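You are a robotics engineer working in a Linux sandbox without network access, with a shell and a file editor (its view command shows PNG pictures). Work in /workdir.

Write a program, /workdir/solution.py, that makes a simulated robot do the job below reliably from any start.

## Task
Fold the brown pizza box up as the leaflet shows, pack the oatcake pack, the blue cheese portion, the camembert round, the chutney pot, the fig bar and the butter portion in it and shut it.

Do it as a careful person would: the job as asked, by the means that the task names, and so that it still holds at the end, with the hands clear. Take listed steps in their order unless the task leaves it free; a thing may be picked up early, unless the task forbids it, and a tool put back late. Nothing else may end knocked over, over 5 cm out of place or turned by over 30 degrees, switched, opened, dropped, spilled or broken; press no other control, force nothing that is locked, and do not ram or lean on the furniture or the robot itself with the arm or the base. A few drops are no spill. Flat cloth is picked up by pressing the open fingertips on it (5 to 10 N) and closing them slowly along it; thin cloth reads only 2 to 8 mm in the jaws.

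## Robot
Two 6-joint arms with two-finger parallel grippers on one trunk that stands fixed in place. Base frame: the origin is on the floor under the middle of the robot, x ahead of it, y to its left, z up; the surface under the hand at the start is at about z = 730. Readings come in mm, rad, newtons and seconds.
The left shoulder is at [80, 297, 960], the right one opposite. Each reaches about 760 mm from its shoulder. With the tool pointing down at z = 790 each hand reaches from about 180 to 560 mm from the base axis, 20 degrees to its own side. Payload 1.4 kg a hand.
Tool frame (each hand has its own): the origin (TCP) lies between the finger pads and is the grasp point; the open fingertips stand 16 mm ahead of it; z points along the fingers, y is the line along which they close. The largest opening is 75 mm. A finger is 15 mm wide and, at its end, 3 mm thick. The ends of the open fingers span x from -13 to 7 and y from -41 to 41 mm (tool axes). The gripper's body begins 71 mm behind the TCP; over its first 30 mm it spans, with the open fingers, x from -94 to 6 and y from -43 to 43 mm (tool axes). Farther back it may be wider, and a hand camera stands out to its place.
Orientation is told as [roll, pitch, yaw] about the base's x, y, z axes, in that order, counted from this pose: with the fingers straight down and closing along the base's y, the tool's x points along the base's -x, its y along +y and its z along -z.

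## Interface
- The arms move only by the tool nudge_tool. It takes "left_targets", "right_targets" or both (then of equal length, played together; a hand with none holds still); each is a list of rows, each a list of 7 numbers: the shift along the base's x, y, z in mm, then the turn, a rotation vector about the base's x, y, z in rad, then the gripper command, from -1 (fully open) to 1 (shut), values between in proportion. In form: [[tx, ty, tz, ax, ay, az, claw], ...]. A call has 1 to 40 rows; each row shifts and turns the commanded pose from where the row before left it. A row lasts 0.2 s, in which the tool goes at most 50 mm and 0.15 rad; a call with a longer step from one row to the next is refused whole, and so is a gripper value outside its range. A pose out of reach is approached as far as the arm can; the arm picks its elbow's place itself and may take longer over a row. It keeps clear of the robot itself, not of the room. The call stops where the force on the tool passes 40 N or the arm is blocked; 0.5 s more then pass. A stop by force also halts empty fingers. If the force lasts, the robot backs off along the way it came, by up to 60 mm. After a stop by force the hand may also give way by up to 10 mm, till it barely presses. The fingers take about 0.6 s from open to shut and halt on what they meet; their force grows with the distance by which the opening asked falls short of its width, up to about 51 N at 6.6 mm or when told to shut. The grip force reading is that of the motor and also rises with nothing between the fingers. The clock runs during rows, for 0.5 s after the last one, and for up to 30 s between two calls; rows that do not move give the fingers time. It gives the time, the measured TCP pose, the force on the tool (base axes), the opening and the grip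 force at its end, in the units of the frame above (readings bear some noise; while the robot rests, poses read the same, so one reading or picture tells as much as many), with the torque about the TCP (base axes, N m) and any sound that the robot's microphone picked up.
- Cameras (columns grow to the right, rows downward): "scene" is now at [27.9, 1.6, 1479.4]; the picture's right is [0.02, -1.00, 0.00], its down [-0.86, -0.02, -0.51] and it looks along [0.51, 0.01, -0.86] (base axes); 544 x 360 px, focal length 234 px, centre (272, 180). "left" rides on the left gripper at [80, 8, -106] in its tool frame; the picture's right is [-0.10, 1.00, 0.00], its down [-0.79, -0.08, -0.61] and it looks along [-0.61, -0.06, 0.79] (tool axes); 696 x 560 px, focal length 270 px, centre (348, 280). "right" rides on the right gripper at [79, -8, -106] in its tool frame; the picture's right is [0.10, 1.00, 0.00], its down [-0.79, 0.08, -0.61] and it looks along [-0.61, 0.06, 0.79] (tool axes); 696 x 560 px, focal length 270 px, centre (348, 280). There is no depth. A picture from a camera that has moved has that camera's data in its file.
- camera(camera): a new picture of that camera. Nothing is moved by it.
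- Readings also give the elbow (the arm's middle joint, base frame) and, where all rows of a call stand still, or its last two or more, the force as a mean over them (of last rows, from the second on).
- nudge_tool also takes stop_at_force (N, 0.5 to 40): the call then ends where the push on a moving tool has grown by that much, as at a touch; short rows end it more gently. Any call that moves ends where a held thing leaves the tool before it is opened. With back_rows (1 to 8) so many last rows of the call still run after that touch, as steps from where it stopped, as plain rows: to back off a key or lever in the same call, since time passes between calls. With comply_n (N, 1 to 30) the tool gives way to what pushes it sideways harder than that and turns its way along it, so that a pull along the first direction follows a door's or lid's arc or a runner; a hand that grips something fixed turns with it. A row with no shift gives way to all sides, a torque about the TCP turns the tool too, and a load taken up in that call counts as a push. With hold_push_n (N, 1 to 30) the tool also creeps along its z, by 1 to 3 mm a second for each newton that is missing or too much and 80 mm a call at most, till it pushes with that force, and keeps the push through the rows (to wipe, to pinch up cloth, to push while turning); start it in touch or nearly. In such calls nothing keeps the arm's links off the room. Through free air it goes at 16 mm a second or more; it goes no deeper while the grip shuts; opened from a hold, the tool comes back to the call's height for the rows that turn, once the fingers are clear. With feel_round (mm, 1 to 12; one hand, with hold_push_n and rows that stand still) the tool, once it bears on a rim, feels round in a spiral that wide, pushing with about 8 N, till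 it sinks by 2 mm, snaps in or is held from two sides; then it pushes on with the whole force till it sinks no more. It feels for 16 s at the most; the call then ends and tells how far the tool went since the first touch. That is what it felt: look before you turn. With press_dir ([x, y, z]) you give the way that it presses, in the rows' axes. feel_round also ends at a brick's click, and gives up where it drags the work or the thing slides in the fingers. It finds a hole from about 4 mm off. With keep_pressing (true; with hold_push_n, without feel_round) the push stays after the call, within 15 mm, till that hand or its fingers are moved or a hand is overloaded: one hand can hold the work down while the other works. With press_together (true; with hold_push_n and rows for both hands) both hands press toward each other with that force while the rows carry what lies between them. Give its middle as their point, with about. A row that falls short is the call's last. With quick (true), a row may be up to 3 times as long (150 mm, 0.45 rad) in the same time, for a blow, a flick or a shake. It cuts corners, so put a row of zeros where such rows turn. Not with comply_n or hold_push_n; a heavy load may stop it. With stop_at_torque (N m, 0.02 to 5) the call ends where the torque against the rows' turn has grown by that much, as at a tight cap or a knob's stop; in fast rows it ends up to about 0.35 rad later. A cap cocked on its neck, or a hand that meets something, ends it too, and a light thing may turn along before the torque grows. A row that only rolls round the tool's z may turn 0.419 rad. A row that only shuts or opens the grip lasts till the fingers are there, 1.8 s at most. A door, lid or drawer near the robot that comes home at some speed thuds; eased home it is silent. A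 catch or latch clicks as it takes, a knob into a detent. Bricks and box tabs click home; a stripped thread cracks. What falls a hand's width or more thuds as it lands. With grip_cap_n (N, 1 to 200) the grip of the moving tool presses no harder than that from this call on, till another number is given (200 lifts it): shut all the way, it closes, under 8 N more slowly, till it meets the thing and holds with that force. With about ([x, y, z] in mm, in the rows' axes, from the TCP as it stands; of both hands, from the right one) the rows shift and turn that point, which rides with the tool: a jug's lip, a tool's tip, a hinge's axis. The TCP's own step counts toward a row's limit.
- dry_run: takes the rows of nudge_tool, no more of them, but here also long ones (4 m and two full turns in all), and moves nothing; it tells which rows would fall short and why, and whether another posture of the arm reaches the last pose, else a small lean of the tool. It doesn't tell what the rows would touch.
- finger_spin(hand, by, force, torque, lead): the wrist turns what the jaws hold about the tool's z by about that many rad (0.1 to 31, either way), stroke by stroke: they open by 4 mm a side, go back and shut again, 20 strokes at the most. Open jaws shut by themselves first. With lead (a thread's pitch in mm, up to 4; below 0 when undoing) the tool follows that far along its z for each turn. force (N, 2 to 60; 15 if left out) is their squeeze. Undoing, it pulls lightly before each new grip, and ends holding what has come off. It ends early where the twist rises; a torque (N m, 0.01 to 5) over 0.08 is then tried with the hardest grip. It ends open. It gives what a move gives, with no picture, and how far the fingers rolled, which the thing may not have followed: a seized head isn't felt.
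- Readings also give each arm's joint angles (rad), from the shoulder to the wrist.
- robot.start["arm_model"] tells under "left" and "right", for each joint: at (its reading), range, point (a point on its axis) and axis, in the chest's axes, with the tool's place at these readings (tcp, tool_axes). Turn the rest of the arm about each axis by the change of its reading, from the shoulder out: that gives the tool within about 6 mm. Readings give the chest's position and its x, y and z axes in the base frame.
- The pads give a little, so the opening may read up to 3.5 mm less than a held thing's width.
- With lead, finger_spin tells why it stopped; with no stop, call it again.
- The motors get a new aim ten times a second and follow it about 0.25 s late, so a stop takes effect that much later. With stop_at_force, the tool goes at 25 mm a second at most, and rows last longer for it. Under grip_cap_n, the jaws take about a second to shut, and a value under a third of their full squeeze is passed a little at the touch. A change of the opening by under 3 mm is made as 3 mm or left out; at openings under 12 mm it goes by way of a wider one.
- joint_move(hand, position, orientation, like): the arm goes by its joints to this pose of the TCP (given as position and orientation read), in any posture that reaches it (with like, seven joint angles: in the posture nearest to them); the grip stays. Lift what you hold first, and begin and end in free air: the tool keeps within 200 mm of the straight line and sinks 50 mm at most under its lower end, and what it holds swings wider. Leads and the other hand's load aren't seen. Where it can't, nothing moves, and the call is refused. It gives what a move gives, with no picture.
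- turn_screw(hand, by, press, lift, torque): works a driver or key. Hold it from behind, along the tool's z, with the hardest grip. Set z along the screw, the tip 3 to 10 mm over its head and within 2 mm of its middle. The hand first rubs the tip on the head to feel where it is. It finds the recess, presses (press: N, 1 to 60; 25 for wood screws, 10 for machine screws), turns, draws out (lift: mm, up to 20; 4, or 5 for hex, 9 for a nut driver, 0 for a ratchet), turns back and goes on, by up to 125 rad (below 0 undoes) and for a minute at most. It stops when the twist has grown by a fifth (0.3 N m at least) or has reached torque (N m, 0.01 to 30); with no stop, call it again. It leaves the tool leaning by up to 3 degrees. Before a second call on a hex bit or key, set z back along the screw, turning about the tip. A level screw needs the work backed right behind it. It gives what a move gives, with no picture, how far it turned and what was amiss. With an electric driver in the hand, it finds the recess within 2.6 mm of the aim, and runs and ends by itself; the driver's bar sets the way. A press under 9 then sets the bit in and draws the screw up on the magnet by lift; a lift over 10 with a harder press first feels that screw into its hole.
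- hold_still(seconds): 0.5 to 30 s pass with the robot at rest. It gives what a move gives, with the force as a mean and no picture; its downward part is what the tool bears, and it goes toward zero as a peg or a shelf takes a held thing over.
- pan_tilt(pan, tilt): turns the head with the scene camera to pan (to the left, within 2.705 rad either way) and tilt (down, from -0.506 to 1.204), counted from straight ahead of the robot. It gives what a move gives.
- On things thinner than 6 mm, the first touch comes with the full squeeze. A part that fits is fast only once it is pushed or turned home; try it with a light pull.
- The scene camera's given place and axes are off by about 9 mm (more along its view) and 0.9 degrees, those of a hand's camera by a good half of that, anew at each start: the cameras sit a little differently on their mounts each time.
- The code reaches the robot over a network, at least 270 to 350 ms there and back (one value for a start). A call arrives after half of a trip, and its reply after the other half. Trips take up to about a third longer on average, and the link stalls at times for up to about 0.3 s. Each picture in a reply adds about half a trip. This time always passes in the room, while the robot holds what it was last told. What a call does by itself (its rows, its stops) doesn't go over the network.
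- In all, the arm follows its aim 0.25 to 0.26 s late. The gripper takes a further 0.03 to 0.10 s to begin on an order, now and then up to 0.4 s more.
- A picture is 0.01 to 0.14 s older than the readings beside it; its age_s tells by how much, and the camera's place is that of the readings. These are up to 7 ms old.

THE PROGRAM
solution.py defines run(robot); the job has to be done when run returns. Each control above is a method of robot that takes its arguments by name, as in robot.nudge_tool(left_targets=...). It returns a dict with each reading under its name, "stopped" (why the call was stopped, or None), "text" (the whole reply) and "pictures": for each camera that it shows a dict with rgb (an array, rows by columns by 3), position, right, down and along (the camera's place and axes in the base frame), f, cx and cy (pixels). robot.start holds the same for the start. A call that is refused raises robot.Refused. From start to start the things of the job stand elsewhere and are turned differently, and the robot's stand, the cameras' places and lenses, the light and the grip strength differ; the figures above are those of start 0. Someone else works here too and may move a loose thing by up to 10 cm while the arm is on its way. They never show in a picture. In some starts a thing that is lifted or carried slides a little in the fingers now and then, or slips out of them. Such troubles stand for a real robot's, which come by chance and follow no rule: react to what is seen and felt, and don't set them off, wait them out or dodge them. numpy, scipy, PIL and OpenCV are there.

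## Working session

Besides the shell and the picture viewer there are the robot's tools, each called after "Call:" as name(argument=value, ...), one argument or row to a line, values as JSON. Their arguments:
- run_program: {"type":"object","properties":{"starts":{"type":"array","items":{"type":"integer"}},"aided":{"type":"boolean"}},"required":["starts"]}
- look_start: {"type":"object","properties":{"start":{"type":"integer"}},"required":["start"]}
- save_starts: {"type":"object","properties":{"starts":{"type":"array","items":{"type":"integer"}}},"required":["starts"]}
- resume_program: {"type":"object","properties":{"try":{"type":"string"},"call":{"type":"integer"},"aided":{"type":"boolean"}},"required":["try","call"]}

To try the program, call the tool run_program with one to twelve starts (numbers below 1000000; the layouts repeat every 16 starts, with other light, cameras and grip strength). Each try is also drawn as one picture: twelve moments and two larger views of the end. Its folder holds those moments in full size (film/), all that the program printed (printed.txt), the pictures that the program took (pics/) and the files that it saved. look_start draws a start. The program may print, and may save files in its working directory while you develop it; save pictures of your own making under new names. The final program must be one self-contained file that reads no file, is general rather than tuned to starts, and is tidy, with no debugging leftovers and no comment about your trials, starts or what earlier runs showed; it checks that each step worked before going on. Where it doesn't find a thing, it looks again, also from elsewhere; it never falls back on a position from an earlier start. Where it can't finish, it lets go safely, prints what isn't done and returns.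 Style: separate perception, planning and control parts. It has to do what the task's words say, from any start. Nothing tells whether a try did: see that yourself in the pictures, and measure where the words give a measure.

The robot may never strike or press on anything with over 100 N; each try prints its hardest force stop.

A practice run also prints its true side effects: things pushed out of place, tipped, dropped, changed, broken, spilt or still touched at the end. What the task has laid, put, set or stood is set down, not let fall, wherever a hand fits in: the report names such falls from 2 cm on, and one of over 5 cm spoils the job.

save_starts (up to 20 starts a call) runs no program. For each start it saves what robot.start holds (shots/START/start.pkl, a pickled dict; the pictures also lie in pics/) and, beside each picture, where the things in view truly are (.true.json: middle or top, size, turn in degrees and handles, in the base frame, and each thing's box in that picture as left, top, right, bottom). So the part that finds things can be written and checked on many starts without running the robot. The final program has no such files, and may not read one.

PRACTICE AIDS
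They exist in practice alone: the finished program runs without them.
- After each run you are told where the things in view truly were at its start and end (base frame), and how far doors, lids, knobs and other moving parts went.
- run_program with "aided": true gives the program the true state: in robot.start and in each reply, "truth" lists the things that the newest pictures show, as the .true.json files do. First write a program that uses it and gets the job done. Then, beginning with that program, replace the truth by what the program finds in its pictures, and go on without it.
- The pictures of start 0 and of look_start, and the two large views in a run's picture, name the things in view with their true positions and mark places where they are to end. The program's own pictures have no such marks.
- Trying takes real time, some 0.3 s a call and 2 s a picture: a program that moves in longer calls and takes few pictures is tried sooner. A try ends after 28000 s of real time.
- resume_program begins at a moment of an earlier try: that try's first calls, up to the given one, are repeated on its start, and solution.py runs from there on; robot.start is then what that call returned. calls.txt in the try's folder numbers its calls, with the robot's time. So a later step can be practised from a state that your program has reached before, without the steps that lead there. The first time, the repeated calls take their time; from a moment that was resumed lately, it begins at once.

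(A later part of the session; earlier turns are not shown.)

```bash
cd /workdir; cat src/a_geom.py; cat src/d_ctl.py
```

```text
"""Fold the pizza box, pack the six foods in it and shut it.

Parts: geometry (arms and box), perception (pictures to estimates), control (estimates to rows for
the arms) and planning (the leaflet's steps, each one checked before the next).
Units are mm, N and degrees, except for joint angles and rotation vectors (rad).
"""
import copy
import re
from types import SimpleNamespace

import cv2
import numpy as np
from scipy.ndimage import gaussian_filter1d, uniform_filter1d
from scipy.optimize import linear_sum_assignment
from scipy.spatial.transform import Rotation

# ====================================================================================== geometry

TABLE = 730.0
EX, EY, UP = np.eye(3)
DOWN_POSE = np.diag([-1.0, 1.0, -1.0])
JOINTS = [0, 1, 3, 4, 5, 6]
rad, deg, norm = np.radians, np.degrees, np.linalg.norm


def sin(angle):
    return np.sin(rad(angle))


def cos(angle):
    return np.cos(rad(angle))


def unit(v):
    return np.asarray(v, float) / max(norm(v), 1e-9)


def cross(a, b):
    return np.stack([a[..., 1] * b[..., 2] - a[..., 2] * b[..., 1],
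                     a[..., 2] * b[..., 0] - a[..., 0] * b[..., 2],
                     a[..., 0] * b[..., 1] - a[..., 1] * b[..., 0]], -1)


def spin(vector):
    """Rotation matrix of a rotation vector."""
    return cv2.Rodrigues(np.asarray(vector, float))[0]


def turn(axis, angle):
    return spin(unit(axis) * rad(angle))


def turn_between(start, end):
    return cv2.Rodrigues(end @ start.T)[0][:, 0]


def tool_axes(along, closing):
    """Tool orientation with the fingers pointing `along` and closing along `closing`."""
    z = unit(along)
    y = unit(closing - z * (closing @ z))
    return np.c_[cross(y, z), y, z]


def upright(yaw):
    """Fingers straight down; the hand's camera looks toward the heading `yaw`."""
    return turn(UP, yaw) @ DOWN_POSE


def tip_offset(finger, width):
    """A fingertip in the tool frame: finger is -1 or 1, or 0 for the middle between both."""
    return np.array([0, finger * width / 2, 16.0])


class Arm:
    """Kinematics of one arm, from the model that the robot gives."""

    def __init__(self, start, name):
        model, chest = start['arm_model'][name], np.array(start['chest position'])
        self.home = np.array(model['at'])[JOINTS]
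        self.low, self.high = np.array(model['range'])[JOINTS].T
        self.points = np.array(model['point'])[JOINTS] + chest
        self.axes = np.array([unit(a) for a in np.array(model['axis'])[JOINTS]])
        self.tcp = np.array(model['tcp']) + chest
        self.tool = Rotation.from_matrix(np.array(model['tool_axes']).T).as_matrix()
        self.middle = np.array([400, 280 * np.sign(self.points[0, 1]), 860.0])

    def moved(self, tilt, shift):
        """The same arm, tilted about the middle of its work space and shifted."""
        arm, R = copy.copy(self), spin(tilt)
        arm.points, arm.tcp = ((p - self.middle) @ R.T + self.middle + shift for p in (self.points, self.tcp))
        arm.axes, arm.tool = self.axes @ R.T, R @ self.tool
        return arm

    def chain(self, q):
        """TCP position and orientation, and a point and the axis of each joint."""
        R, shift, points, axes = np.eye(3), np.zeros(3), np.empty((6, 3)), np.empty((6, 3))
        for i, (point, axis) in enumerate(zip(self.points, self.axes)):
            points[i], axes[i] = R @ point + shift, R @ axis
            R = R @ spin(axis * (q[i] - self.home[i]))
            shift = points[i] - R @ point
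        return R @ self.tcp + shift, R @ self.tool, points, axes

    def pose(self, q):
        return self.chain(q)[:2]

    def follow(self, p, R, q, margin=0.0):
        """Joint angles near q for the pose, and how far they fall short of it."""
        scale = np.array([1, 1, 1, 150, 150, 150.0])
        before = np.inf
        for _ in range(30):
            at, facing, points, axes = self.chain(q)
            error = np.r_[p - at, turn_between(facing, R)] * scale
            if norm(error) < 0.02 or abs(norm(error) / before - 1) < 0.005:
                break
            before = norm(error)
            J = np.vstack([cross(axes, at - points).T, axes.T]) * scale[:, None]
            step = np.linalg.solve(J.T @ J + 25 * np.eye(6), J.T @ error)
            q = np.clip(q + step * min(1, 0.4 / abs(step).max()), self.low + margin, self.high - margin)
        return q, norm(error)

    def solve(self, p, R, margin=0.0):
        """Joint angles for the pose, or None."""
        bearing = np.arctan2(*(p + R @ [-44, 0, -130] - self.points[0])[1::-1])
        heading = np.arctan2(-R[1, 0] - R[0, 1], R[1, 1] - R[0, 0])
        roll = (bearing - heading + np.pi) % (2 * np.pi) - np.pi
        side = np.sign(self.axes[0, 2])
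        q, short = self.follow(p, R, np.array([side * bearing, 0.8, 1.4, 0.8, 1.57, side * np.clip(roll, -2, 2)]), margin)
        return q if short < 0.1 else None

    def gravity(self, q):
        """Joint torques from the arm's own weight, N m."""
        p, R, points, axes = self.chain(q)
        centres = np.array([(points[1] + points[2]) / 2, (points[2] + points[3]) / 2,
                            (points[3] + points[4]) / 2, points[5], p + R @ [-30, 0, -80]])
        weights = 9.81e-3 * np.array([1.4, 1.0, 0.45, 0.4, 0.75]) * (np.arange(2, 7) > np.arange(6)[:, None])
        levers = cross(centres - points[:, None], -UP) * axes[:, None]
        return (levers.sum(2) * weights).sum(1)

    def spheres(self, q, width):
        """The arm and gripper as spheres: rows of x, y, z, radius."""
        p, R, points, axes = self.chain(q)
        along = np.linspace(0, 1, 7)[:, None]
        wrist = points[5] + axes[5] * ((points[4] - points[5]) @ axes[5])
        motor = unit(points[4] - wrist)
        links = np.r_[points[1] + (points[2] - points[1]) * along, points[2] + (points[3] - points[2]) * along,
                      [wrist, wrist + 45 * motor, (wrist + points[3]) / 2 + 40 * motor]]
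        hand = [(-44, 0, -125, 34), (-44, 0, -90, 34), (92, 0, -118, 24), (45, 0, -130, 14), (0, 0, -135, 14)]
        for s in (-1, 1):
            hand += [(-70, 35 * s, -87, 25), (-15, 35 * s, -87, 25)]
            hand += [(x, s * (width / 2 + y), z, r) for x, y, z, r in
                     ((0, 0, 8, 9), (-8, 2, -12, 16), (-20, 5, -40, 26), (-60, 12, -60, 20), (-15, 12, -60, 20))]
        hand = np.array(hand)
        return np.r_[np.c_[links, [45] * 14 + [38] * 3], np.c_[p + hand[:, :3] @ R.T, hand[:, 3]]]


# The blank, flat, in the box frame: origin under the middle of the base, Y toward the front wall,
# X away from the robot. A panel's outline begins and ends on its crease.
CARD = 3.0


def mirrored(half):
    return half + [(-x, y) for x, y in half[::-1]]


def blank_panels():
    panels = {
        'base': (None, mirrored([(94, -99.2), (94, 99)])),
        'front': ('base', mirrored([(95.3, 99), (95.3, 148)])),
        'rim': ('front', mirrored([(91.5, 148), (91.5, 154.8)])),
        'inner': ('rim', mirrored([(91.3, 154.8), (88.5, 201.5), (69, 201.5), (69, 204.3), (35, 204.3), (35, 201.5)])),
        'back': ('base', mirrored([(94.5, -99.2), (94.5, -148.2)])),
        'lid': ('back', mirrored([(89.6, -148.2), (89.6, -336.5)])),
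        'flap': ('lid', mirrored([(85, -336.5), (72.5, -378)]))}
    halves = {
        'side': ('base', [(94, -95.9), (143.2, -95.9), (143.2, 95.4), (94, 95.4)]),
        'front ear': ('side', [(97.5, 95.4), (97.5, 155.3), (131.5, 155.3), (141.5, 134.5), (141.5, 95.4)]),
        'back ear': ('side', [(97.5, -95.9), (97.5, -153.5), (131, -153.5), (141.5, -133), (141.5, -95.9)]),
        'wing': ('lid', [(89.6, -154.5), (99, -157), (110.5, -167), (122, -182), (131, -199), (131, -315), (89.6, -330)])}
    for where, sign in (('near ', -1), ('far ', 1)):
        for name, (parent, outline) in halves.items():
            panels[where + name] = (where + parent if parent == 'side' else parent, [(sign * x, y) for x, y in outline])
    return panels


class Panel:
    def __init__(self, name, parent, outline):
        self.name, self.parent = name, parent
        self.outline = np.c_[outline, np.full(len(outline), CARD / 2)]
        self.hinge = (self.outline[0] + self.outline[-1]) / 2
        self.out = cross(unit(self.outline[0] - self.outline[-1]), UP)
        self.out *= np.sign(self.out @ (self.outline.mean(0) - self.hinge))
        self.axis = cross(self.out, UP)
        self.length = ((self.outline - self.hinge) @ self.out).max()


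PANELS = {name: Panel(name, *data) for name, data in blank_panels().items()}
NAMES = list(PANELS)


def rides_on(name, other):
    return name is not None and (name == other or rides_on(PANELS[name].parent, other))


def riders(panels):
    return [name for name in NAMES if any(rides_on(name, other) for other in panels)]


RIDES = np.array([[rides_on(a, b) for b in NAMES] for a in NAMES])


def panel_poses(place, angles):
    """Rotation and shift of each panel, for the box's place (x, y, yaw) and its crease angles."""
    turns, shifts = [turn(UP, place[2])], [np.array([place[0], place[1], TABLE])]
    for panel, angle in zip(list(PANELS.values())[1:], angles[1:]):
        parent = NAMES.index(panel.parent)
        turns.append(turns[parent] @ turn(panel.axis, angle))
        shifts.append(shifts[parent] + (turns[parent] - turns[-1]) @ panel.hinge)
    return np.array(turns), np.array(shifts)


# ======================================================================================= control

FRICTION = np.array([0.0048, 0.017, 0.012, 0.013, 0.012, 0.010])    # dead band of each joint, rad
STIFFNESS = np.array([80, 80, 80, 10, 10, 10.0])                     # N m / rad
FLEX = rad([0.2, 0.03, 0.11, 0.4, 0.32, 0.3])                        # bend that the readings miss, rad / N m
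HOVER, SHUT, NONE = 72.0, 75.0, np.zeros(3)


class Interrupted(Exception):
    """A move was stopped, refused or is out of reach."""


def clearance(spheres, others):
    return (norm(spheres[:, None, :3] - others[:, :3], axis=2) - spheres[:, None, 3] - others[:, 3]).min(initial=np.inf)


class Hand:
    """Turns aims for a fingertip (pose, width, push) into rows that allow for the arm's errors, sag and friction."""

    def __init__(self, name, start):
        self.name = name
        self.arm = self.nominal = Arm(start, name)
        self.offsets, self.gains = np.zeros((2, 6))
        self.aim = SimpleNamespace(width=75.0, squeeze=0.0, finger=0, load=0.0)
        self.restart(start)
        self.adrift = False

    def true_joints(self, joints):
        return joints + self.offsets + self.gains * (joints - self.arm.home)

    def nominal_joints(self, q):
        return (q - self.offsets + self.gains * self.arm.home) / (1 + self.gains)

    def calibrate(self, arm, offsets, gains):
        joints = self.nominal_joints(self.aim.q)
        self.arm, self.offsets, self.gains = arm, offsets, gains
        self.aim.q = self.true_joints(joints)
        self.sent = copy.copy(self.aim)

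    def read(self, reply):
        self.read_pose = (np.array(reply[self.name + '_position']),
                          Rotation.from_euler('xyz', reply[self.name + '_orientation']).as_matrix() @ DOWN_POSE)
        self.read_joints = self.nominal.follow(*self.read_pose, np.array(reply[self.name + '_joint angles'])[JOINTS], -0.1)[0]
        self.bent_joints = self.read_joints + FLEX * (self.arm.gravity(self.read_joints) - self.aim.torque)
        self.width, self.grip = reply[self.name + '_gripper_width'], reply[self.name + '_gripper_force']

    def restart(self, reply):
        """Aim at where the arm is, as the robot does after a stop."""
        aim = self.aim
        aim.torque, aim.lead, aim.force, aim.moment = np.zeros(6), np.zeros(6), NONE, NONE
        self.read(reply)
        aim.q, aim.plain, aim.pose = self.q, self.read_joints, self.read_pose
        self.rows, self.sent, self.adrift = [], copy.copy(aim), True

    def cancel(self):
        self.rows, self.aim = [], copy.copy(self.sent)

    @property
    def q(self):
        return self.true_joints(self.bent_joints)

    def tip(self, finger=0):
        """Where the fingertip is, and the tool's orientation."""
        p, R = self.arm.pose(self.q)
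        return p + R @ tip_offset(finger, self.width), R

    def aimed_tip(self, finger=0):
        p, R = self.arm.pose(self.aim.q)
        return p + R @ tip_offset(finger, self.aim.width), R

    def spheres(self):
        return self.arm.spheres(self.aim.q, self.aim.width)

    def holds(self, least, most):
        return least <= self.width <= most

    def joints_for(self, point, R, finger=0, width=0.0):
        """Joint angles that put the fingertip there, clear of their limits and of the trunk, or None."""
        q = self.arm.solve(point - R @ tip_offset(finger, width), R)
        if q is None:
            return None
        joints, (x, _, z, radius) = self.nominal_joints(q), self.arm.spheres(q, width)[12:].T
        free = np.minimum(joints - self.arm.low, self.arm.high - joints).min() > 0.03
        trunk = np.hypot(np.maximum(x - 135, 0), np.maximum(abs(z - 845) - 45, 0)) - radius
        return q if free and trunk.min() > 15 else None

    def reaches(self, point, R, finger=0, width=0.0):
        return self.joints_for(point, R, finger, width) is not None

    def bearing(self, point):
        return deg(np.arctan2(*(point - self.arm.points[0])[1::-1]))

    def leaned(self, point, R):
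        """The orientation nearest to R, leaning to or from the shoulder, in which the point is reached."""
        axis = cross(point - self.arm.points[0], UP)
        for lean in sorted(range(-45, 70, 3), key=abs):
            if self.reaches(point, turn(axis, lean) @ R):
                return turn(axis, lean) @ R
        raise Interrupted('out of reach')

    def claw(self):
        return float(np.clip(1 - 2 * (self.aim.width - self.aim.squeeze) / 75, -1, 1))

    def add_row(self, q, lead=1.0):
        aim = self.aim
        p, R, points, axes = self.arm.chain(q)
        aim.torque = cross(axes, p + R @ tip_offset(aim.load, aim.width) - points) @ aim.force / 1000 + axes @ aim.moment
        plain = self.nominal_joints(q) - FLEX * self.arm.gravity(q) + aim.torque * (FLEX + 1 / STIFFNESS)
        aim.lead = np.clip(aim.lead + 4 * (plain - aim.plain), -FRICTION * lead, FRICTION * lead)
        pose = self.nominal.pose(np.clip(plain + aim.lead, self.arm.low + 0.01, self.arm.high - 0.01))
        step = np.r_[pose[0] - aim.pose[0], turn_between(aim.pose[1], pose[1])]
        count = int(max(norm(step[:3]) / 49, norm(step[3:]) / 0.148)) + 1
        self.rows += [[*map(float, step / count), self.claw()]] * count
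        aim.q, aim.plain, aim.pose = q, plain, pose

    def rest(self, count):
        self.rows += [[0.0] * 6 + [self.claw()]] * count

    def go(self, point=None, R=None, width=None, squeeze=0.0, finger=None, force=NONE, moment=NONE, load=None,
           speed=120.0, swing=0.55):
        """Move the fingertip straight to a point, where it pushes with `force` and twists with `moment`.

        What is left out stays, but for the push. `load` shares the push between the fingers (-1 to 1)."""
        aim, old = self.aim, copy.copy(self.aim)
        aim.finger = aim.finger if finger is None else finger
        start, facing = self.aimed_tip(aim.finger)
        point, rotation = start if point is None else point, NONE if R is None else turn_between(facing, R)
        width, aim.squeeze = (aim.width, aim.squeeze) if width is None else (width, squeeze)
        ends = {'width': width, 'force': force, 'moment': moment, 'load': aim.finger if load is None else load}
        count = int(max(max(norm(point - start), abs(width - old.width)) / speed / 0.2, norm(rotation) / swing / 0.2,
                        norm(force - old.force) / 4)) + 1
        for share in np.arange(1, count + 1) / count:
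            for key, end in ends.items():
                setattr(aim, key, getattr(old, key) + (end - getattr(old, key)) * share)
            R = spin(rotation * share) @ facing
            q, short = self.arm.follow(start + (point - start) * share - R @ tip_offset(aim.finger, aim.width), R, aim.q)
            if short > 15:
                raise Interrupted('out of reach')
            self.add_row(q)

    def route(self, target, height):
        """Joint angles on the way to `target`: up to the height if need be, across, and down."""
        (start, _), end = self.aimed_tip(), self.arm.pose(target)
        end = end[0] + end[1] @ tip_offset(0, 0)
        corners = [start, np.r_[start[:2], max(start[2], TABLE + height)], np.r_[end[:2], max(end[2], TABLE + height)], end]
        postures, path = [self.aim.q, self.aim.q, target, target], []
        for a, b, qa, qb in zip(corners, corners[1:], postures, postures[1:]):
            swing = max(norm(turn_between(self.arm.pose(qa)[1], self.arm.pose(qb)[1])), 0.8 * abs(qb - qa).max())
            count = int(np.ceil(max(norm(b - a) / 45, swing / 0.14) - 0.05))
            for share in np.arange(1, count + 1) / max(count, 1):
                q = qa + (qb - qa) * share
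                R = self.arm.pose(q)[1]
                path.append(self.arm.follow(a + (b - a) * share - R @ tip_offset(0, 0), R, q, 0.04)[0])
        return path + [target]

    def travel(self, point, R, width, finger, obstacles):
        """Go through free air, as low as the obstacles (spheres) allow."""
        target = self.joints_for(point, R, finger, 0 if width is None else width)
        if target is None:
            raise Interrupted('out of reach')
        aim, ends, routes = self.aim, [self.aim.q, target], []
        wanted = min([12] + [clearance(self.arm.spheres(q, aim.width), obstacles) - 2 for q in ends])
        for height in (HOVER, 130, 200, 270, 330):
            path = self.route(target, height)
            routes.append((min(wanted, *(clearance(self.arm.spheres(q, aim.width), obstacles) for q in path)), -height, path))
            if routes[-1][0] == wanted:
                break
        aim.force, aim.moment, aim.finger = NONE, NONE, finger
        for q in max(routes, key=lambda r: r[:2])[2]:
            if width is not None and self.aimed_tip()[0][2] > TABLE + HOVER - 15:
                aim.width, aim.squeeze = width, 0.0
            self.add_row(q)
        if width is not None:
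            aim.width, aim.squeeze = width, 0.0
        self.rest(2)


class Body:
    """Both hands, and the calls to the robot."""

    def __init__(self, robot):
        self.robot = robot
        self.hands = self.left, self.right = Hand('left', robot.start), Hand('right', robot.start)
        self.reply, self.heard = robot.start, ''

    def other(self, hand):
        return self.left if hand is self.right else self.right

    def take(self, reply):
        self.reply = reply
        self.heard += str(reply.get('heard', ''))
        for hand in self.hands:
            hand.read(reply)

    def fell_short(self, hand):
        """How far the last call fell short of the hand's rows, in mm."""
        notes = ' '.join(str(note) for key, note in self.reply.items() if key.startswith(hand.name + ' hand out of reach'))
        hand.adrift |= bool(notes)
        return max([max(float(mm), 150 * float(angle)) for mm, angle in re.findall(r'([\d.]+) mm and ([\d.]+) rad', notes)], default=0)

    def play(self, cap=None):
        """Send the rows that the hands have gathered; `cap` limits their grip from here on."""
        moving = [hand for hand in self.hands if hand.rows]
        count = max([len(hand.rows) for hand in moving], default=0)
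        for hand in moving:
            hand.rest(count - len(hand.rows))
        for first in range(0, count, 40):
            call = {hand.name + '_targets': hand.rows[first:first + 40] for hand in moving}
            try:
                self.take(self.robot.nudge_tool(**call, **({} if cap is None else {'grip_cap_n': cap})))
            except self.robot.Refused as refusal:
                raise Interrupted(str(refusal))
            lost = self.hands if self.reply['stopped'] else [hand for hand in moving if self.fell_short(hand) > 9]
            if lost:
                for hand in {*lost, *moving}:
                    hand.restart(self.reply)
                raise Interrupted(self.reply['stopped'] or 'fell short')
        for hand in moving:
            hand.rows, hand.sent = [], copy.copy(hand.aim)

    def wait(self, seconds):
        self.play()
        self.take(self.robot.hold_still(seconds=seconds))

    def settle(self, hand, cap=None):
        """Play the rows, then take out what the joints' friction has left of the way."""
        self.play(cap)
        for _ in range(2):
            if norm((hand.tip()[0] - hand.aimed_tip()[0])[:2]) < 2.5:
                break
            hand.aim.lead = hand.aim.lead + hand.aim.q - hand.q
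            hand.add_row(hand.aim.q, lead=1.8)
            hand.rest(1)
            self.play()

    def regain(self, hand):
        """In free air: make the robot's commanded pose known again after a stop."""
        position, R = hand.aim.pose
        angles = Rotation.from_matrix(R @ DOWN_POSE).as_euler('xyz')
        try:
            self.take(self.robot.joint_move(hand=hand.name, position=position.tolist(), orientation=angles.tolist(),
                                            like=list(self.reply[hand.name + '_joint angles'])))
            hand.adrift = False
        except self.robot.Refused:
            hand.adrift = True

    def withdraw(self, hand):
        """Let go, draw the fingers out along themselves and rise."""
        for step in range(4):
            point, R = hand.tip()
            if step and point[2] > TABLE + HOVER - 12:
                break
            try:
                if step == 0:
                    hand.go(point, R, hand.width, finger=0)
                    hand.go(width=min(hand.width + 25, 75))
                    hand.rest(2)
                    point = point - 30 * R[:, 2]
                    hand.go(point, hand.leaned(point, R), speed=70)
                hand.go(width=75)
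                hand.rest(1)
                point = point + UP * max(TABLE + HOVER + 5 - point[2], 10)
                hand.go(point, hand.leaned(point, R))
                hand.rest(1)
                self.play(cap=200)
            except Interrupted:
                hand.cancel()
        if hand.adrift:
            self.regain(hand)

    def shoot(self, hand):
        self.play()
        other = self.other(hand)
        picture = self.robot.camera(camera=hand.name)['pictures'][hand.name]
        return Shot(picture, hand.name, hand.nominal, hand.read_joints, hand.bent_joints, hand.width,
                    other.arm.spheres(other.q, other.width))
```

```bash
cd /workdir; sed -n 1,420p src/e_plan.py
```

```text
# ====================================================================================== planning

class Frame:
    """The box's axes at a place (x, y, yaw)."""

    def __init__(self, place):
        self.place, self.R = np.array(place, float), turn(UP, place[2])
        self.origin, self.X, self.Y = np.array([place[0], place[1], TABLE]), self.R[:, 0], self.R[:, 1]

    def at(self, x, y, z):
        return self.origin + self.R @ (x, y, z)

    def local(self, points):
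        return (points - self.origin) @ self.R

    def front_tool(self, roll, lean):
        """Jaws across the front wall; the fingers point to the front by `roll`, away from the robot by `lean`."""
        along = (self.Y * sin(roll) - UP * cos(roll)) * cos(lean) + self.X * sin(lean)
        return tool_axes(along, self.Y * cos(roll) + UP * sin(roll))

    def on_lid(self, back, lid, x, along, height):
        """A point of the lid for these angles of back wall and lid, `height` off its inner face."""
        wall, top, normal = (np.array([0, -cos(a), sin(a)]) for a in (back, back + lid, back + lid + 90))
        return self.at(*(np.array([x, -99.2, CARD / 2]) + 49 * wall + along * top + height * normal))


class Crease:
    """The spot where a crease of the lying blank is worked, and the finger that stands inside it."""

    SPOTS = {'near side': (-94, 0, -1), 'far side': (94, 0, 1), 'inner': (-27, 151.5, -1), 'flap': (-25, -336.5, 1),
             'near wing': (-89.6, -257, -1), 'far wing': (89.6, -257, 1)}

    def __init__(self, name, place):
        frame, (x, y, self.finger) = Frame(place), self.SPOTS[name]
        self.name, self.length = name, PANELS[name].length
        self.point, self.out = frame.at(x, y, CARD), frame.R @ PANELS[name].out
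        self.axis = cross(self.out, UP)

    def tool(self, roll, lean=0):
        """Jaws across the crease, rolled the way that the panel folds."""
        return tool_axes(self.out * sin(roll) - UP * cos(roll), -self.finger * self.out) @ turn(EY, -lean)

    def astride(self, roll, height, aside=0):
        """Tool pose with the fingertips `height` up a panel that stands at 90 + roll degrees."""
        R = self.tool(roll)
        return self.point - UP * CARD / 2 - height * R[:, 2] - aside * self.finger * R[:, 1], R

    def place_for(self, x, yaw):
        """The box's place that has this spot at x, and at its present y."""
        return np.r_[(x, self.point[1]) - (turn(UP, yaw) @ [*self.SPOTS[self.name][:2], 0])[:2], yaw]


class Site:
    """Places for the box that suit the arms' reach and keep clear of the table's edge, the tray and the back."""

    def __init__(self, edge, back, tray):
        self.edge = edge
        self.near_crease = max(edge - 4, 314)
        far_x, near_x = np.clip(back - 150, edge + 55, 405), max(edge + 100, 400)
        self.walls = np.array([far_x, min(-220, tray - 232), 0])
        self.front = np.array([near_x, min(-130, tray - 232), 0])
        lid_y = min(-90, tray - 135)
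        self.rolled = np.array([near_x, max(self.front[1], min(lid_y, -130)), 0])
        self.near_wing = np.array([self.near_crease + 98, lid_y, 0])
        self.far_wing = np.array([far_x, lid_y, 0])
        self.packing = np.array([max(edge + 95, 405), lid_y, 0])


def first(options, test):
    for option in options:
        if test(option):
            return option
    raise Interrupted('out of reach')


class Bench:
    """What all steps share: looking, going about, moving the box and trying again."""

    PARK = {'left': (np.array([300, 370, 930.0]), upright(0)), 'right': (np.array([270, -560, 930.0]), upright(-30))}

    def __init__(self, robot):
        self.body = Body(robot)
        self.left, self.right = self.body.hands
        self.belief = Belief({hand.name: hand.nominal for hand in self.body.hands})
        self.foods, self.site, self.doubts, self.located = foods(), None, {}, False
        self.calibrate()

    @property
    def frame(self):
        return Frame(self.belief.place)

    def calibrate(self):
        for hand in self.body.hands:
            hand.calibrate(*self.belief.true_arm(hand.name))

    def persist(self, step, tries):
        """Repeat a step till it reports that it is done; after a mishap, free the hands first."""
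        mishap = False
        for _ in range(tries):
            try:
                if mishap:
                    self.free_hands()
                mishap = False
                if step():
                    return True
            except Interrupted:
                mishap = True
        return False

    def free_hands(self):
        for hand in self.body.hands:
            hand.cancel()
        for hand in self.body.hands:
            if hand.aim.squeeze or hand.tip()[0][2] < TABLE + 150:
                self.body.withdraw(hand)
        self.belief.loosen(10, 3)
        self.park(self.left)

    def travel(self, hand, point, R, width=None, finger=0):
        if hand.adrift and not hand.rows and hand.tip()[0][2] > TABLE + HOVER - 20:
            self.body.regain(hand)
        turns, shifts = panel_poses(self.belief.place, self.belief.angles)
        box = np.einsum('nij,nj->ni', turns[EDGE_PANEL], EDGE_POINT) + shifts[EDGE_PANEL]
        box = box[(box[:, 2] > TABLE + 30) & self.located]
        hand.travel(point, R, width, finger, np.r_[np.c_[box, np.full(len(box), 2)], self.body.other(hand).spheres()])

    def hover(self, hand, point, heading):
        self.travel(hand, point, hand.leaned(point, upright(heading)), 60)

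    def park(self, hand):
        if norm(hand.aimed_tip()[0] - self.PARK[hand.name][0]) > 30:
            self.travel(hand, *self.PARK[hand.name])
            self.body.play()

    def stand_clear(self):
        self.free_hands()
        self.park(self.right)
        return True

    def expect(self, name, angle, low=None, high=None):
        """Note what a crease should be at now; with a range, it is sought there at the next inspection."""
        self.belief.set_angle(name, angle, 3)
        self.doubts.pop(name, None)
        if low is not None:
            self.doubts[name] = (low, high)

    def look(self, hand, measure=()):
        """Update the belief from where the hand is, and seek the named creases. Gives the shot, or None."""
        shot = self.body.shoot(hand)
        unknown = {name: self.doubts[name] for name in measure if name in self.doubts}
        if not self.belief.track(shot, unknown, [name for name in self.doubts if name not in unknown]):
            return None
        self.doubts = {name: span for name, span in self.doubts.items() if name not in unknown}
        self.calibrate()
        return shot

    def inspect(self, hand, spot, heading, measure=()):
        """Look at the box with the fingertips at a spot of its frame; search for it if it isn't there."""
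        for _ in range(2):
            point = self.frame.at(*spot)
            self.hover(hand, np.maximum(point, (250, -999, 0)), self.belief.place[2] + heading)
            shot = self.look(hand, measure)
            if shot:
                return shot
            self.search()
        raise Interrupted('box not recognised')

    def confirm(self, hand):
        """Look from where the hand is, before it acts."""
        if not self.look(hand):
            self.free_hands()
            self.search()
            raise Interrupted('box not where expected')

    def search(self):
        """Find the box from high up, wherever it lies on the table."""
        self.park(self.left)
        for x, y, heading in ((380, -270, 0), (370, -170, 10), (340, -380, 15)):
            self.hover(self.right, np.array([x, y, 985.0]), heading)
            shot = self.body.shoot(self.right)
            if self.belief.find(shot, np.arange(280, 640, 8.0), np.arange(-420, 40, 8.0), np.arange(-45, 40, 3.0), self.doubts):
                self.located = True
                self.calibrate()
                return shot
        raise Interrupted('box not found')

    def seek_foods(self, shot, wanted, spots, least=0.5):
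        """Update the places of those foods that show near the spots; gives the others."""
        camera, missing = self.belief.camera(shot)[0], []
        for food in wanted:
            place, quality = food.seek(shot, camera, spots)
            if quality > least:
                food.place = place
            else:
                missing.append(food)
        return missing

    def food_shot(self, hand):
        shot = self.body.shoot(hand)
        shot.mask_robot(*self.belief.camera(shot)[:2])
        return shot

    def scout(self, wanted):
        """Look for foods over the tray's side of the table, from one place after another."""
        for x, y, heading in ((370, 130, -20), (420, 210, -10), (330, 20, -20), (300, 200, 10), (420, 60, -60)):
            if wanted:
                self.hover(self.left, np.array([x, y, 930.0]), heading)
                wanted = self.seek_foods(self.food_shot(self.left), wanted, spots_around((460, 130), 250))
        return wanted

    def survey(self):
        """Find box, foods and table edge; the views from all sides also calibrate the arms."""
        shots = [self.search(), self.inspect(self.right, (-20, -150, 115), 70)]
        self.hover(self.left, np.array([370, 130, 945.0]), -20)
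        shots += [self.inspect(self.right, (-30, -90, 95), -30), self.look(self.left) or self.food_shot(self.left)]
        missing = self.scout(self.seek_foods(shots[-1], self.foods, spots_around((460, 130), 250)))
        places = np.array([food.place[:2] for food in self.foods if food not in missing], 'f4')
        if len(places) < 4:
            return False
        centre, size, angle = cv2.minAreaRect(places)
        tray = cv2.boxPoints((centre, np.add(size, 100), angle))[:, 1].min()
        turns, shifts = panel_poses(self.belief.place, self.belief.angles)
        blank = EDGE_POINT @ turns[0].T + shifts[0]
        edge = table_edge([(shot, self.belief.camera(shot)[0]) for shot in shots])
        self.site = Site(edge, blank[:, 0].max(), max(tray, blank[:, 1].max()))
        self.park(self.left)
        return True

    def drag(self, shift):
        """Slide the flat blank under a fingertip."""
        hand, start = self.right, self.frame.at(-35, -55, CARD)
        end = start + 1.1 * shift
        facing = upright(hand.bearing(start))
        R, last = hand.leaned(start + 3 * UP, hand.leaned(start + HOVER * UP, facing)), hand.leaned(end, facing)
        self.travel(hand, start + HOVER * UP, R, 12)
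        hand.go(start + 6 * UP, speed=90)
        hand.go(start, force=-9 * UP)
        hand.go(start + 4 * unit(shift), force=3.5 * unit(shift) - 9 * UP)
        hand.go(end, last, force=3.5 * unit(shift) - 9 * UP, speed=50)
        hand.rest(1)
        hand.go()
        hand.go(end + HOVER * UP, hand.leaned(end + HOVER * UP, last))
        self.body.play()
        self.belief.place[:2] += shift[:2]
        self.belief.loosen(6 + 0.15 * norm(shift), 3)

    def grip_side(self, name, y, roll, lean=0):
        """Take a standing side wall by its faces."""
        hand, crease = self.right, Crease(name, self.belief.place)
        point = crease.point + y * self.frame.Y + 20 * UP
        self.travel(hand, point + 52 * UP + 3 * crease.out, crease.tool(roll, lean), 50)
        hand.go(point + 3 * crease.out, speed=80)
        hand.go(point, width=3, squeeze=SHUT)
        hand.rest(4)
        self.body.play(cap=200)
        if not hand.holds(1, 10):
            raise Interrupted('missed the side wall')
        self.expect(name, 89)

    def shift(self, hands, end, start=None):
        """Carry the held box over the table to another place."""
        start = self.frame if start is None else Frame(start)
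        way = end - start.place
        count = int(norm(way * [1, 1, 5]) / 20) + 1
        for hand in hands:
            (point, R), force = hand.aimed_tip(hand.aim.finger), hand.aim.force
            for share in np.arange(1, count + 1) / count:
                frame = Frame(start.place + way * share)
                hand.go(frame.at(*start.local(point)), frame.R @ start.R.T @ R, force=force, speed=200)
            hand.rest(1)
        self.belief.place[:] = end
        self.belief.loosen(4, 1 + 0.15 * abs(way[2]))

    def let_go(self, hand, width=40):
        hand.go()
        hand.go(width=width)
        hand.rest(1)
        point, R = hand.aimed_tip(hand.aim.finger)
        point = np.r_[point[:2], max(TABLE + HOVER + 4, point[2] + 20)]
        hand.go(point, hand.leaned(point, R))
        self.body.play(cap=200)

    def astray(self, place, slack=(18, 30, 7)):
        return (abs(self.belief.place - place) > slack).any()

    def carry(self, place):
        """Move the box by its near side wall."""
        self.grip_side('near side', 20, 1)
        self.shift([self.right], place)
        self.let_go(self.right)
        self.expect('near side', 84)


class Folder:
    """Folds the blank as the leaflet shows."""

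    PINCHES = [(17, 6, 0.3), (21, 6, 0.1), (14, 4, 0.3)]    # squeeze, inward pull and share of the push, try by try

    def __init__(self, bench):
        self.bench, self.body, self.belief = bench, bench.body, bench.belief
        self.left, self.right = bench.left, bench.right
        self.overfold, self.passes = {}, dict.fromkeys(NAMES, -1)

    def measure(self, name):
        """The angle of a crease of the lying blank, seen from outside it as far as there is room."""
        x, y, _ = Crease.SPOTS[name]
        outside = 20 if 'far' in name else 70 if 'near' in name else 100
        spot = np.array([x, y, HOVER + 6]) + outside * PANELS[name].out
        self.bench.inspect(self.right, spot, 0 if name in ('inner', 'flap') else 90, [name])
        return self.belief.angle(name)

    def land(self, crease, inset, roll, push, load, width):
        """Press the inner finger on the card beside a crease, the outer one beyond the panel's edge."""
        hand, point = self.right, crease.point - inset * crease.out
        self.bench.travel(hand, point + (HOVER - 5) * UP, crease.tool(roll), width, crease.finger)
        hand.go(point + 20 * UP, speed=80)
        hand.rest(1)
        self.body.settle(hand, cap=200)
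        hand.go(point + 2 * UP, speed=35)
        hand.rest(1)
        hand.go(point, force=-push * UP, load=load * crease.finger)
        self.body.play()
        self.belief.loosen(9, 2.5)

    def leave(self, crease, roll, width):
        hand = self.right
        point = hand.aimed_tip(crease.finger)[0]
        hand.go(point, crease.tool(roll), hand.width, 2, force=-6 * UP)
        hand.go(width=width, force=-6 * UP)
        hand.go(point + 5 * UP)
        hand.go(point + HOVER * UP, crease.tool(0))
        self.body.play(cap=200)

    def lift(self, crease, inset=18, top=24):
        """Pinch a flat panel's edge against the finger that pins the card, and roll it off the table."""
        hand, (cap, pull, load) = self.right, self.PINCHES[self.passes[crease.name] // 2 % len(self.PINCHES)]
        self.bench.expect(crease.name, 12, 0, 40)
        self.land(crease, inset, -4, 21, load - 0.1, min(crease.length + inset + 10, 75))
        hand.go(width=crease.length + inset - 2, squeeze=8, force=-21 * UP - pull * crease.out, load=load * crease.finger)
        hand.rest(2)
        self.body.play(cap=cap)
        hand.go(R=crease.tool(8), width=hand.width, squeeze=25, force=-21 * UP - pull * crease.out, swing=0.14)
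        hand.go(R=crease.tool(top), force=-19 * UP - 2 * crease.out, swing=0.25)
        self.body.play()
        self.leave(crease, top - 12, 75)

    def roll_up(self, crease, angle, top=52, inset=8):
        """Hold a lifted panel between its edge and its crease, and roll it further."""
        hand, out = self.right, crease.out
        top = first(range(top, 20, -2), lambda roll: hand.reaches(crease.point, crease.tool(roll + 1), crease.finger, 45))
        width = inset + crease.length * cos(angle + 3) + 1.5 * sin(angle)
        self.bench.expect(crease.name, 28, 0, 48)
        self.land(crease, inset, -3, 19, 0.6 if angle < 15 else 1, min(width + 18, 75))
        hand.go(crease.point - (inset - 3) * out, width=width, squeeze=10, force=-19 * UP - 2 * out)
        hand.rest(3)
        self.body.play(cap=11)
        hand.go(R=crease.tool(0.4 * top), width=hand.width, squeeze=25, force=-18 * UP - out, moment=0.25 * crease.axis, swing=0.3)
        self.body.play(cap=14)
        hand.go(R=crease.tool(top), width=hand.width, squeeze=25, force=-15 * UP, moment=0.4 * crease.axis, swing=0.25)
        self.body.play(cap=17)
        self.leave(crease, top - 22, 68)

    def bend_over(self, crease, angle, top, work, end):
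        """Take a half-raised panel by its faces and, with the box at `work`, bend it so far over that it
        springs back to upright. The box is left at `end`."""
        hand, name, length = self.right, crease.name, crease.length
        roll = first(np.arange(max(-14, angle - 92), 12, 2), lambda r: all(hand.reaches(*crease.astride(r, h, 20)) for h in (10, 70)))
        gap = 90 + roll - angle
        inner, outer = -8 if angle < 60 else -18, max(length * sin(gap), 0) + 18
        low = max(outer * np.tan(rad(-roll)) + 1, 4)
        height = np.clip(length * (1 - cos(gap)) + low - 3, 10, length - 20)
        if angle > 60:
            low = height = length - 26
        point, R = crease.astride(roll, low, (inner + outer) / 2)
        self.bench.travel(hand, point + 64 * UP, R, outer - inner)
        hand.go(point + 40 * UP, speed=70)
        hand.rest(1)
        self.body.settle(hand, cap=200)
        self.bench.expect(name, angle, 0, 100)
        self.belief.loosen(8, 2)
        hand.go(point, speed=45)
        hand.go(force=-2 * UP)
        hand.go(*crease.astride(roll, height), 3, SHUT, force=-5 * UP, moment=0.4 * crease.axis, speed=70)
        hand.rest(5)
        self.body.play()
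        if not hand.holds(1.2, 12):
            return self.bench.let_go(hand, 70)
        hand.go(*crease.astride(max(roll, 4), height), force=-2 * UP, moment=0.4 * crease.axis)
        if work is not None:
            self.bench.shift([hand], work)
            crease = Crease(name, work)
        top = first(range(top, 20, -1), lambda r: hand.reaches(*crease.astride(r + 1, height)))
        for r in np.linspace(4, top, 10)[1:]:
            hand.go(*crease.astride(r, height), force=-6 * UP, moment=0.7 * crease.axis)
        self.body.wait(10)
        self.overfold[name] = deg(np.arcsin(hand.tip()[1][:, 2] @ crease.out)) if hand.holds(1.2, 12) else 0
        for r in np.linspace(top, -3, 9)[1:]:
            hand.go(*crease.astride(r, height), force=-UP * r / top * 4)
        self.bench.shift([hand], end)
        self.bench.let_go(hand)
        self.bench.expect(name, 85, 55, 100)

    def work_on(self, name, top, work, end):
        """One pass on a flat panel, by how far it has got; True once it stands."""
        crease, angle = Crease(name, self.belief.place), self.belief.angle(name)
        self.passes[name] += 1
        if angle < 17 and self.passes[name] % 2 == 0:
            self.lift(crease)
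        elif angle < 23:
            self.roll_up(crease, max(angle, 8))
        else:
            self.bend_over(crease, angle, top, work, end)

    def stands(self, name):
        return self.measure(name) > 70 and self.overfold.get(name, 0) > 40

    def near_side(self):
        name, site = 'near side', self.bench.site
```

```bash
cd /workdir; sed -n 420,730p src/e_plan.py
```

```text
        name, site = 'near side', self.bench.site
        if self.stands(name):
            return True
        crease = Crease(name, self.belief.place)
        miss = site.near_crease + 10 - crease.point[0]
        if self.belief.angle(name) < 50 and not -22 < miss < 12:
            return self.bench.drag(np.array([miss, -8, 0]))
        work = np.array([max(site.edge + 40, 360), site.walls[1], 0])
        self.work_on(name, 56, work, site.walls)

    def far_side(self):
        if self.stands('far side'):
            return True
        if self.bench.astray(self.bench.site.walls, (22, 45, 12)):
            return self.bench.carry(self.bench.site.walls)
        self.work_on('far side', 58, None, self.bench.site.walls)

    def pin(self, spot, bearings):
        """Press the blank down with a left fingertip, the hand slanting out of the right one's way."""
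        hand, point = self.left, self.bench.frame.at(*spot, CARD)
        ways = [turn(UP, bearing) @ self.bench.frame.X for bearing in bearings]
        R = first((tool_axes(out * sin(slant) - UP * cos(slant), -out) for out in ways for slant in range(46, 70, 3)),
                  lambda R: all(hand.reaches(point + p, R, 1, 50) for p in (10 * R[:, 2], HOVER * UP)))
        self.bench.travel(hand, point + HOVER * UP, R, 50, 1)
        hand.go(point + 3 * UP, speed=90)
        hand.rest(1)
        hand.go(point, force=-14 * UP)

    def turn_ear(self, side, name):
        """Take an ear from above and turn it in about its crease, far past square."""
        hand, frame = self.right, self.bench.frame
        sx, sy = np.sign(PANELS[name].outline.mean(0)[:2])
        start = self.belief.angle(name)

        def pose(lean, angle, rise=0):
            axis = UP * cos(lean) + sx * frame.X * sin(lean)
            ear = turn(axis, sx * sy * angle) @ (sy * frame.Y)
            return frame.at(94 * sx, 95.5 * sy, CARD / 2) + 22 * axis + 42 * ear + rise * UP, tool_axes(-axis, cross(sx * ear, axis))

        lean = first(np.arange(4 if sx < 0 else 0, -12, -2),
                     lambda a: all(hand.reaches(*pose(a, *p)) for p in ((start, 50), (45, 0), (85, 50))))
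        top = first(range(150, 110, -3), lambda a: hand.reaches(*pose(lean, a)))
        self.bench.travel(hand, *pose(lean, start, 50), 45)
        hand.go(*pose(lean, start), speed=80)
        hand.go(width=3, squeeze=10)
        hand.rest(3)
        self.body.play(cap=18)
        self.bench.expect(name, start, 0, 100)
        self.belief.loosen(3, 1)
        if not hand.holds(1, 10):
            return self.bench.let_go(hand, 45)
        for angle in np.arange(top, start, -7.5)[::-1]:
            hand.go(*pose(lean, angle), moment=-0.15 * sx * sy * pose(lean, 0)[1][:, 2], swing=0.7)
        hand.rest(10)
        for angle in np.arange(top, 84, -7.5)[1:]:
            hand.go(*pose(lean, angle), swing=0.7)
        hand.rest(1)
        self.body.play()
        held = hand.holds(1, 10)
        self.bench.let_go(hand, 28)
        self.bench.expect(name, *((84, 60, 100) if held else (start, 0, 100)))

    def ears(self):
        bench, names = self.bench, ('near front ear', 'near back ear', 'far back ear', 'far front ear')
        bench.inspect(self.right, (0, -60, HOVER + 20), 90, [name for name in names if 'front' in name])
        if any('back' in name for name in bench.doubts):
            bench.inspect(self.right, (0, -30, HOVER + 20), -80, names)
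        open_ears = [name for name in names if self.belief.angle(name) < 66]
        if not open_ears:
            return True
        if bench.astray(bench.site.walls):
            return bench.carry(bench.site.walls)
        for side, spot, bearings in (('near', (70, 185), (-100, -90)), ('far', (-72, 188), (-68, -76, -84))):
            if any(side in name for name in open_ears):
                bench.hover(self.right, bench.frame.at(0, -70, HOVER + 20), 90)
                self.pin(spot, bearings)
                for name in [name for name in open_ears if side in name]:
                    bench.confirm(self.right)
                    self.turn_ear(side + ' side', name)
                self.left.go()
                self.left.go(self.left.aimed_tip(1)[0] + HOVER * UP)
        bench.park(self.left)

    def front_edge(self):
        """Raise the end of the front strip, so that a finger gets under it."""
        angle = self.measure('inner') + self.belief.angle('rim')
        crease = Crease('inner', self.belief.place)
        if angle > 15:
            return True
        self.belief.set_angle('rim', 3, 3)
        self.passes['inner'] += 1
        if angle < 7:
            self.lift(crease, 14, 36)
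        else:
            self.roll_up(crease, angle, 46, 7)

    def front_wall(self):
        """While the right hand holds the near side upright, roll the front strip over the ears and seat its tabs."""
        bench, hand, site = self.bench, self.left, self.bench.site
        bench.inspect(self.right, (-30, -20, HOVER + 10), 90)
        bench.grip_side('far side', -10, 6)
        bench.let_go(self.right, 30)
        self.belief.loosen(3, 1)
        bench.inspect(self.right, (-30, -20, HOVER + 10), 90)
        bench.grip_side('near side', -45, 0, 22)
        bench.shift([self.right], site.front)
        self.press_side()
        bench.travel(hand, bench.frame.at(-5, 225, HOVER), bench.frame.front_tool(-40, 8), 0, -1)
        bench.confirm(self.right)
        bench.confirm(hand)
        self.body.heard = ''
        bench.expect('front', 45, 0, 100)
        self.sweep(8, (217, 40, -40), (211, 6, -40), (187, 6, -40))
        self.sweep(12, (174, 50, -40, 0, -3, 0), (139, 80, -36, 0, -2, -0.5))
        if bench.astray(site.rolled, (99, 25, 99)):
            self.right.go()
            self.body.play()
            bench.shift([self.right, hand], site.rolled)
            self.press_side()
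            bench.look(self.right)
        self.sweep(14, (103, 86, -26, 0, -1.6, -2))
        lean = self.sweep(6, (77, 76, -16, 56, -0.7, -4), (64, 58, -8, 56, 0, -6), (67, 37, -2, 54, 1, -6), (78, 26, 0, 34, 3, -4))
        latched = self.seat_tabs(lean)
        bench.let_go(hand, 36 if latched else 75)
        bench.park(hand)
        if latched:
            for name, angle in (('front', 90), ('rim', 86), ('inner', 94), ('near side', 89), ('far side', 89)):
                bench.expect(name, angle)
            self.right.go()
            bench.shift([self.right], site.near_wing)
        bench.let_go(self.right)
        return latched

    def press_side(self):
        self.right.go(force=-13 * UP, moment=0.15 * self.bench.frame.Y)

    def sweep(self, lean, *marks):
        """Lead the inner left fingertip through marks: y, z, roll, and then width and push along y and z."""
        hand, frame = self.left, self.bench.frame
        lean = first(range(lean, 50, 2), lambda a: all(hand.reaches(frame.at(-5, y, z), frame.front_tool(roll, a - 2), -1, 45)
                                                       for y, z, roll, *_ in marks))
        for y, z, roll, *rest in marks:
            width, along, up = rest or (0, 0, 0)
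            hand.go(frame.at(-5, y, z), frame.front_tool(roll, lean), width, finger=-1, force=along * frame.Y + up * UP, speed=60)
            hand.rest(2)
        self.body.play()
        return lean

    def seat_tabs(self, lean):
        """Squeeze the double wall flat at its foot, then stroke it down till both tabs have clicked."""
        hand, frame = self.left, self.bench.frame
        hand.go(frame.at(-5, 76, 7), width=40, force=2 * frame.Y - 4 * UP, speed=40)
        hand.go(frame.at(-5, 96, 6), width=8, squeeze=SHUT, finger=0, force=-frame.Y - 3 * UP, speed=40)
        hand.rest(6)
        self.body.play(cap=200)
        for x in (-5, 20, -25):
            if self.body.heard.count('click') >= 2:
                break
            hand.go(frame.at(hand.aimed_tip()[0] @ frame.X - frame.origin @ frame.X, 96, 10), width=30)
            hand.rest(1)
            hand.go(frame.at(x, 96, 36), speed=60)
            hand.go(width=9, squeeze=SHUT)
            hand.rest(8)
            hand.go(frame.at(x, 96, 24), force=-14 * UP, speed=40)
            hand.rest(4)
            self.body.play(cap=5)
        return 'click' in self.body.heard

    def flap(self):
        site = self.bench.site
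        if self.stands('flap'):
            return True
        if self.bench.astray(site.near_wing, (35, 60, 15)):
            return self.bench.carry(site.near_wing)
        self.work_on('flap', 52, None, site.near_wing)

    def near_wing(self):
        name, site = 'near wing', self.bench.site
        if self.stands(name):
            return True
        crease = Crease(name, self.belief.place)
        if not -12 < crease.point[0] - site.near_crease - 10 < 22:
            return self.bench.carry(site.near_wing)
        self.work_on(name, 58, crease.place_for(258, -10 if site.edge > 300 else 0), site.far_wing)

    def far_wing(self):
        site = self.bench.site
        if self.stands('far wing'):
            return True
        if self.bench.astray(site.far_wing, (22, 60, 12)):
            return self.bench.carry(site.far_wing)
        self.work_on('far wing', 58, None, site.packing)

    def hold_front(self):
        """Clamp the front wall with the left hand and press it on the table."""
        hand, bench = self.left, self.bench
        for arrived in (False, True):
            frame = bench.frame
            point = frame.at(-5, 95, 26)
            lean = first(range(6, 45, 2), lambda a: all(hand.reaches(point + z * UP, frame.front_tool(-2, a - 2)) for z in (0, 55)))
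            bench.travel(hand, point + 52 * UP, frame.front_tool(-2, lean), 45)
            if not arrived:
                bench.confirm(hand)
        hand.go(point, speed=80)
        hand.go(width=9, squeeze=SHUT)
        hand.rest(3)
        hand.go(force=-10 * UP)
        self.body.play(cap=200)
        if not hand.holds(5, 16):
            raise Interrupted('missed the front wall')

    def back_wall(self):
        """Swing the lid up by its near wing, which folds the back wall; it then stands half open."""
        bench, hand = self.bench, self.right
        if 'back' in bench.doubts:
            bench.inspect(hand, (-150, -120, 150), 0, ['back'])
            if self.belief.angle('back') > 25:
                return True
        bench.inspect(hand, (0, -200, HOVER + 10), 90)
        if bench.astray(bench.site.packing, (25, 30, 9)):
            return bench.carry(bench.site.packing)
        self.hold_front()
        frame, start = bench.frame, self.belief.angle('back')

        def pose(angle, rise=0):
            point = frame.on_lid(0.9 * angle, 0.1 * angle, -92, 152, 20) + rise * UP
            tools = (turn(frame.X, roll) @ upright(frame.place[2] + 90) for roll in np.arange(10 - 0.15 * angle, -30, -3))
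            return point, first(tools, lambda R: hand.reaches(point, R))

        bench.travel(hand, *pose(start, 55), 40)
        hand.go(*pose(start), speed=70)
        hand.go(width=3, squeeze=20)
        hand.rest(4)
        self.body.play(cap=16)
        if not hand.holds(1, 10):
            raise Interrupted('missed the wing')
        bench.expect('back', 45, 0, 80)
        self.belief.set_angle('lid', 3, 4)
        for angle in np.linspace(start, 100, 16)[1:]:
            hand.go(*pose(angle))
        self.body.wait(4)
        for angle in np.linspace(100, 45, 9)[1:]:
            hand.go(*pose(angle))
        hand.go(width=26)
        hand.rest(2)
        hand.go(hand.aimed_tip()[0] + 60 * (frame.Y * cos(45) + UP * sin(45)))
        self.body.play(cap=200)
        bench.let_go(self.left)
        self.belief.loosen(5, 1.5)

    def shut(self):
        """Push the lid over from behind; the left hand holds the box, then guides the flap in."""
        bench, hand = self.bench, self.right
        bench.park(hand)
        self.hold_front()
        frame, x = bench.frame, -10
        end = frame.local(frame.on_lid(self.belief.angle('back'), self.belief.angle('lid'), x, 188, 0))

        def behind(y, z, roll):
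            point = frame.at(x, y, z)
            return point, frame.front_tool(roll, first(range(20, 70, 4), lambda a: hand.reaches(point, frame.front_tool(roll + 3, a - 3))))

        bench.travel(hand, *behind(min(end[1] - 45, -300), 110, 62), 0)
        bench.expect('back', 55, 0, 95)
        hand.go(*behind(-200, 108, 62))
        hand.go(*behind(-120, 98, 58), force=3 * frame.Y - UP)
        self.left.rest(6)
        self.left.go(force=-10 * UP - 2 * frame.Y, moment=0.3 * frame.X)
        self.body.play()

        def press(angle, along, roll, forward, down):
            hand.go(frame.on_lid(90, angle, x, along, -4), frame.front_tool(roll, 20), force=forward * frame.Y - down * UP, speed=40)
            hand.rest(3)

        press(20, 48, 52, 4.5, 3)
        press(38, 48, 45, 3, 6)
        self.body.play()
        guide = frame.front_tool(-32, first(range(10, 45, 2), lambda a: self.left.reaches(frame.at(0, 84, 56), frame.front_tool(-32, a - 2))))
        self.left.go()
        self.left.go(width=28)
        self.left.rest(1)
        self.left.go(frame.at(-5, 104, 64), frame.front_tool(-20, 0) @ frame.front_tool(-32, 0).T @ guide)
        self.left.go(frame.at(0, 100, 64), guide, 0)
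        self.left.go(frame.at(0, 84, 56), speed=40)
        self.left.rest(2)
        self.body.settle(self.left)
        press(52, 48, 38, 3, 8)
        press(64, 50, 32, 2.5, 9)
        self.body.play()
        bench.expect('back', 88)
        for push in (2, 5, 8):
            press(78, 53, 26, 2 + 0.5 * push, 11)
            self.left.go(force=-push * frame.Y)
            bench.expect('lid', 78, 35, 95)
            bench.look(self.left, ['lid'])
            if self.belief.angle('lid') > 79.5:
                break
        self.left.go(frame.at(0, 104, 66))
        self.left.go(frame.at(0, 170, 100))
        self.body.play()
        press(84, 54, 22, 0, 14)
        press(90, 54, 20, 0, 16)
        self.body.wait(5)
        hand.go()
        hand.go(hand.aimed_tip()[0] + 80 * UP, frame.front_tool(10, 20), speed=70)
        bench.expect('lid', 90, 20, 95)
        self.belief.loosen(5, 1.5)
        bench.inspect(self.left, (-30, 150, 90), -70, ['lid'])
        return self.belief.angle('lid') > 85
```

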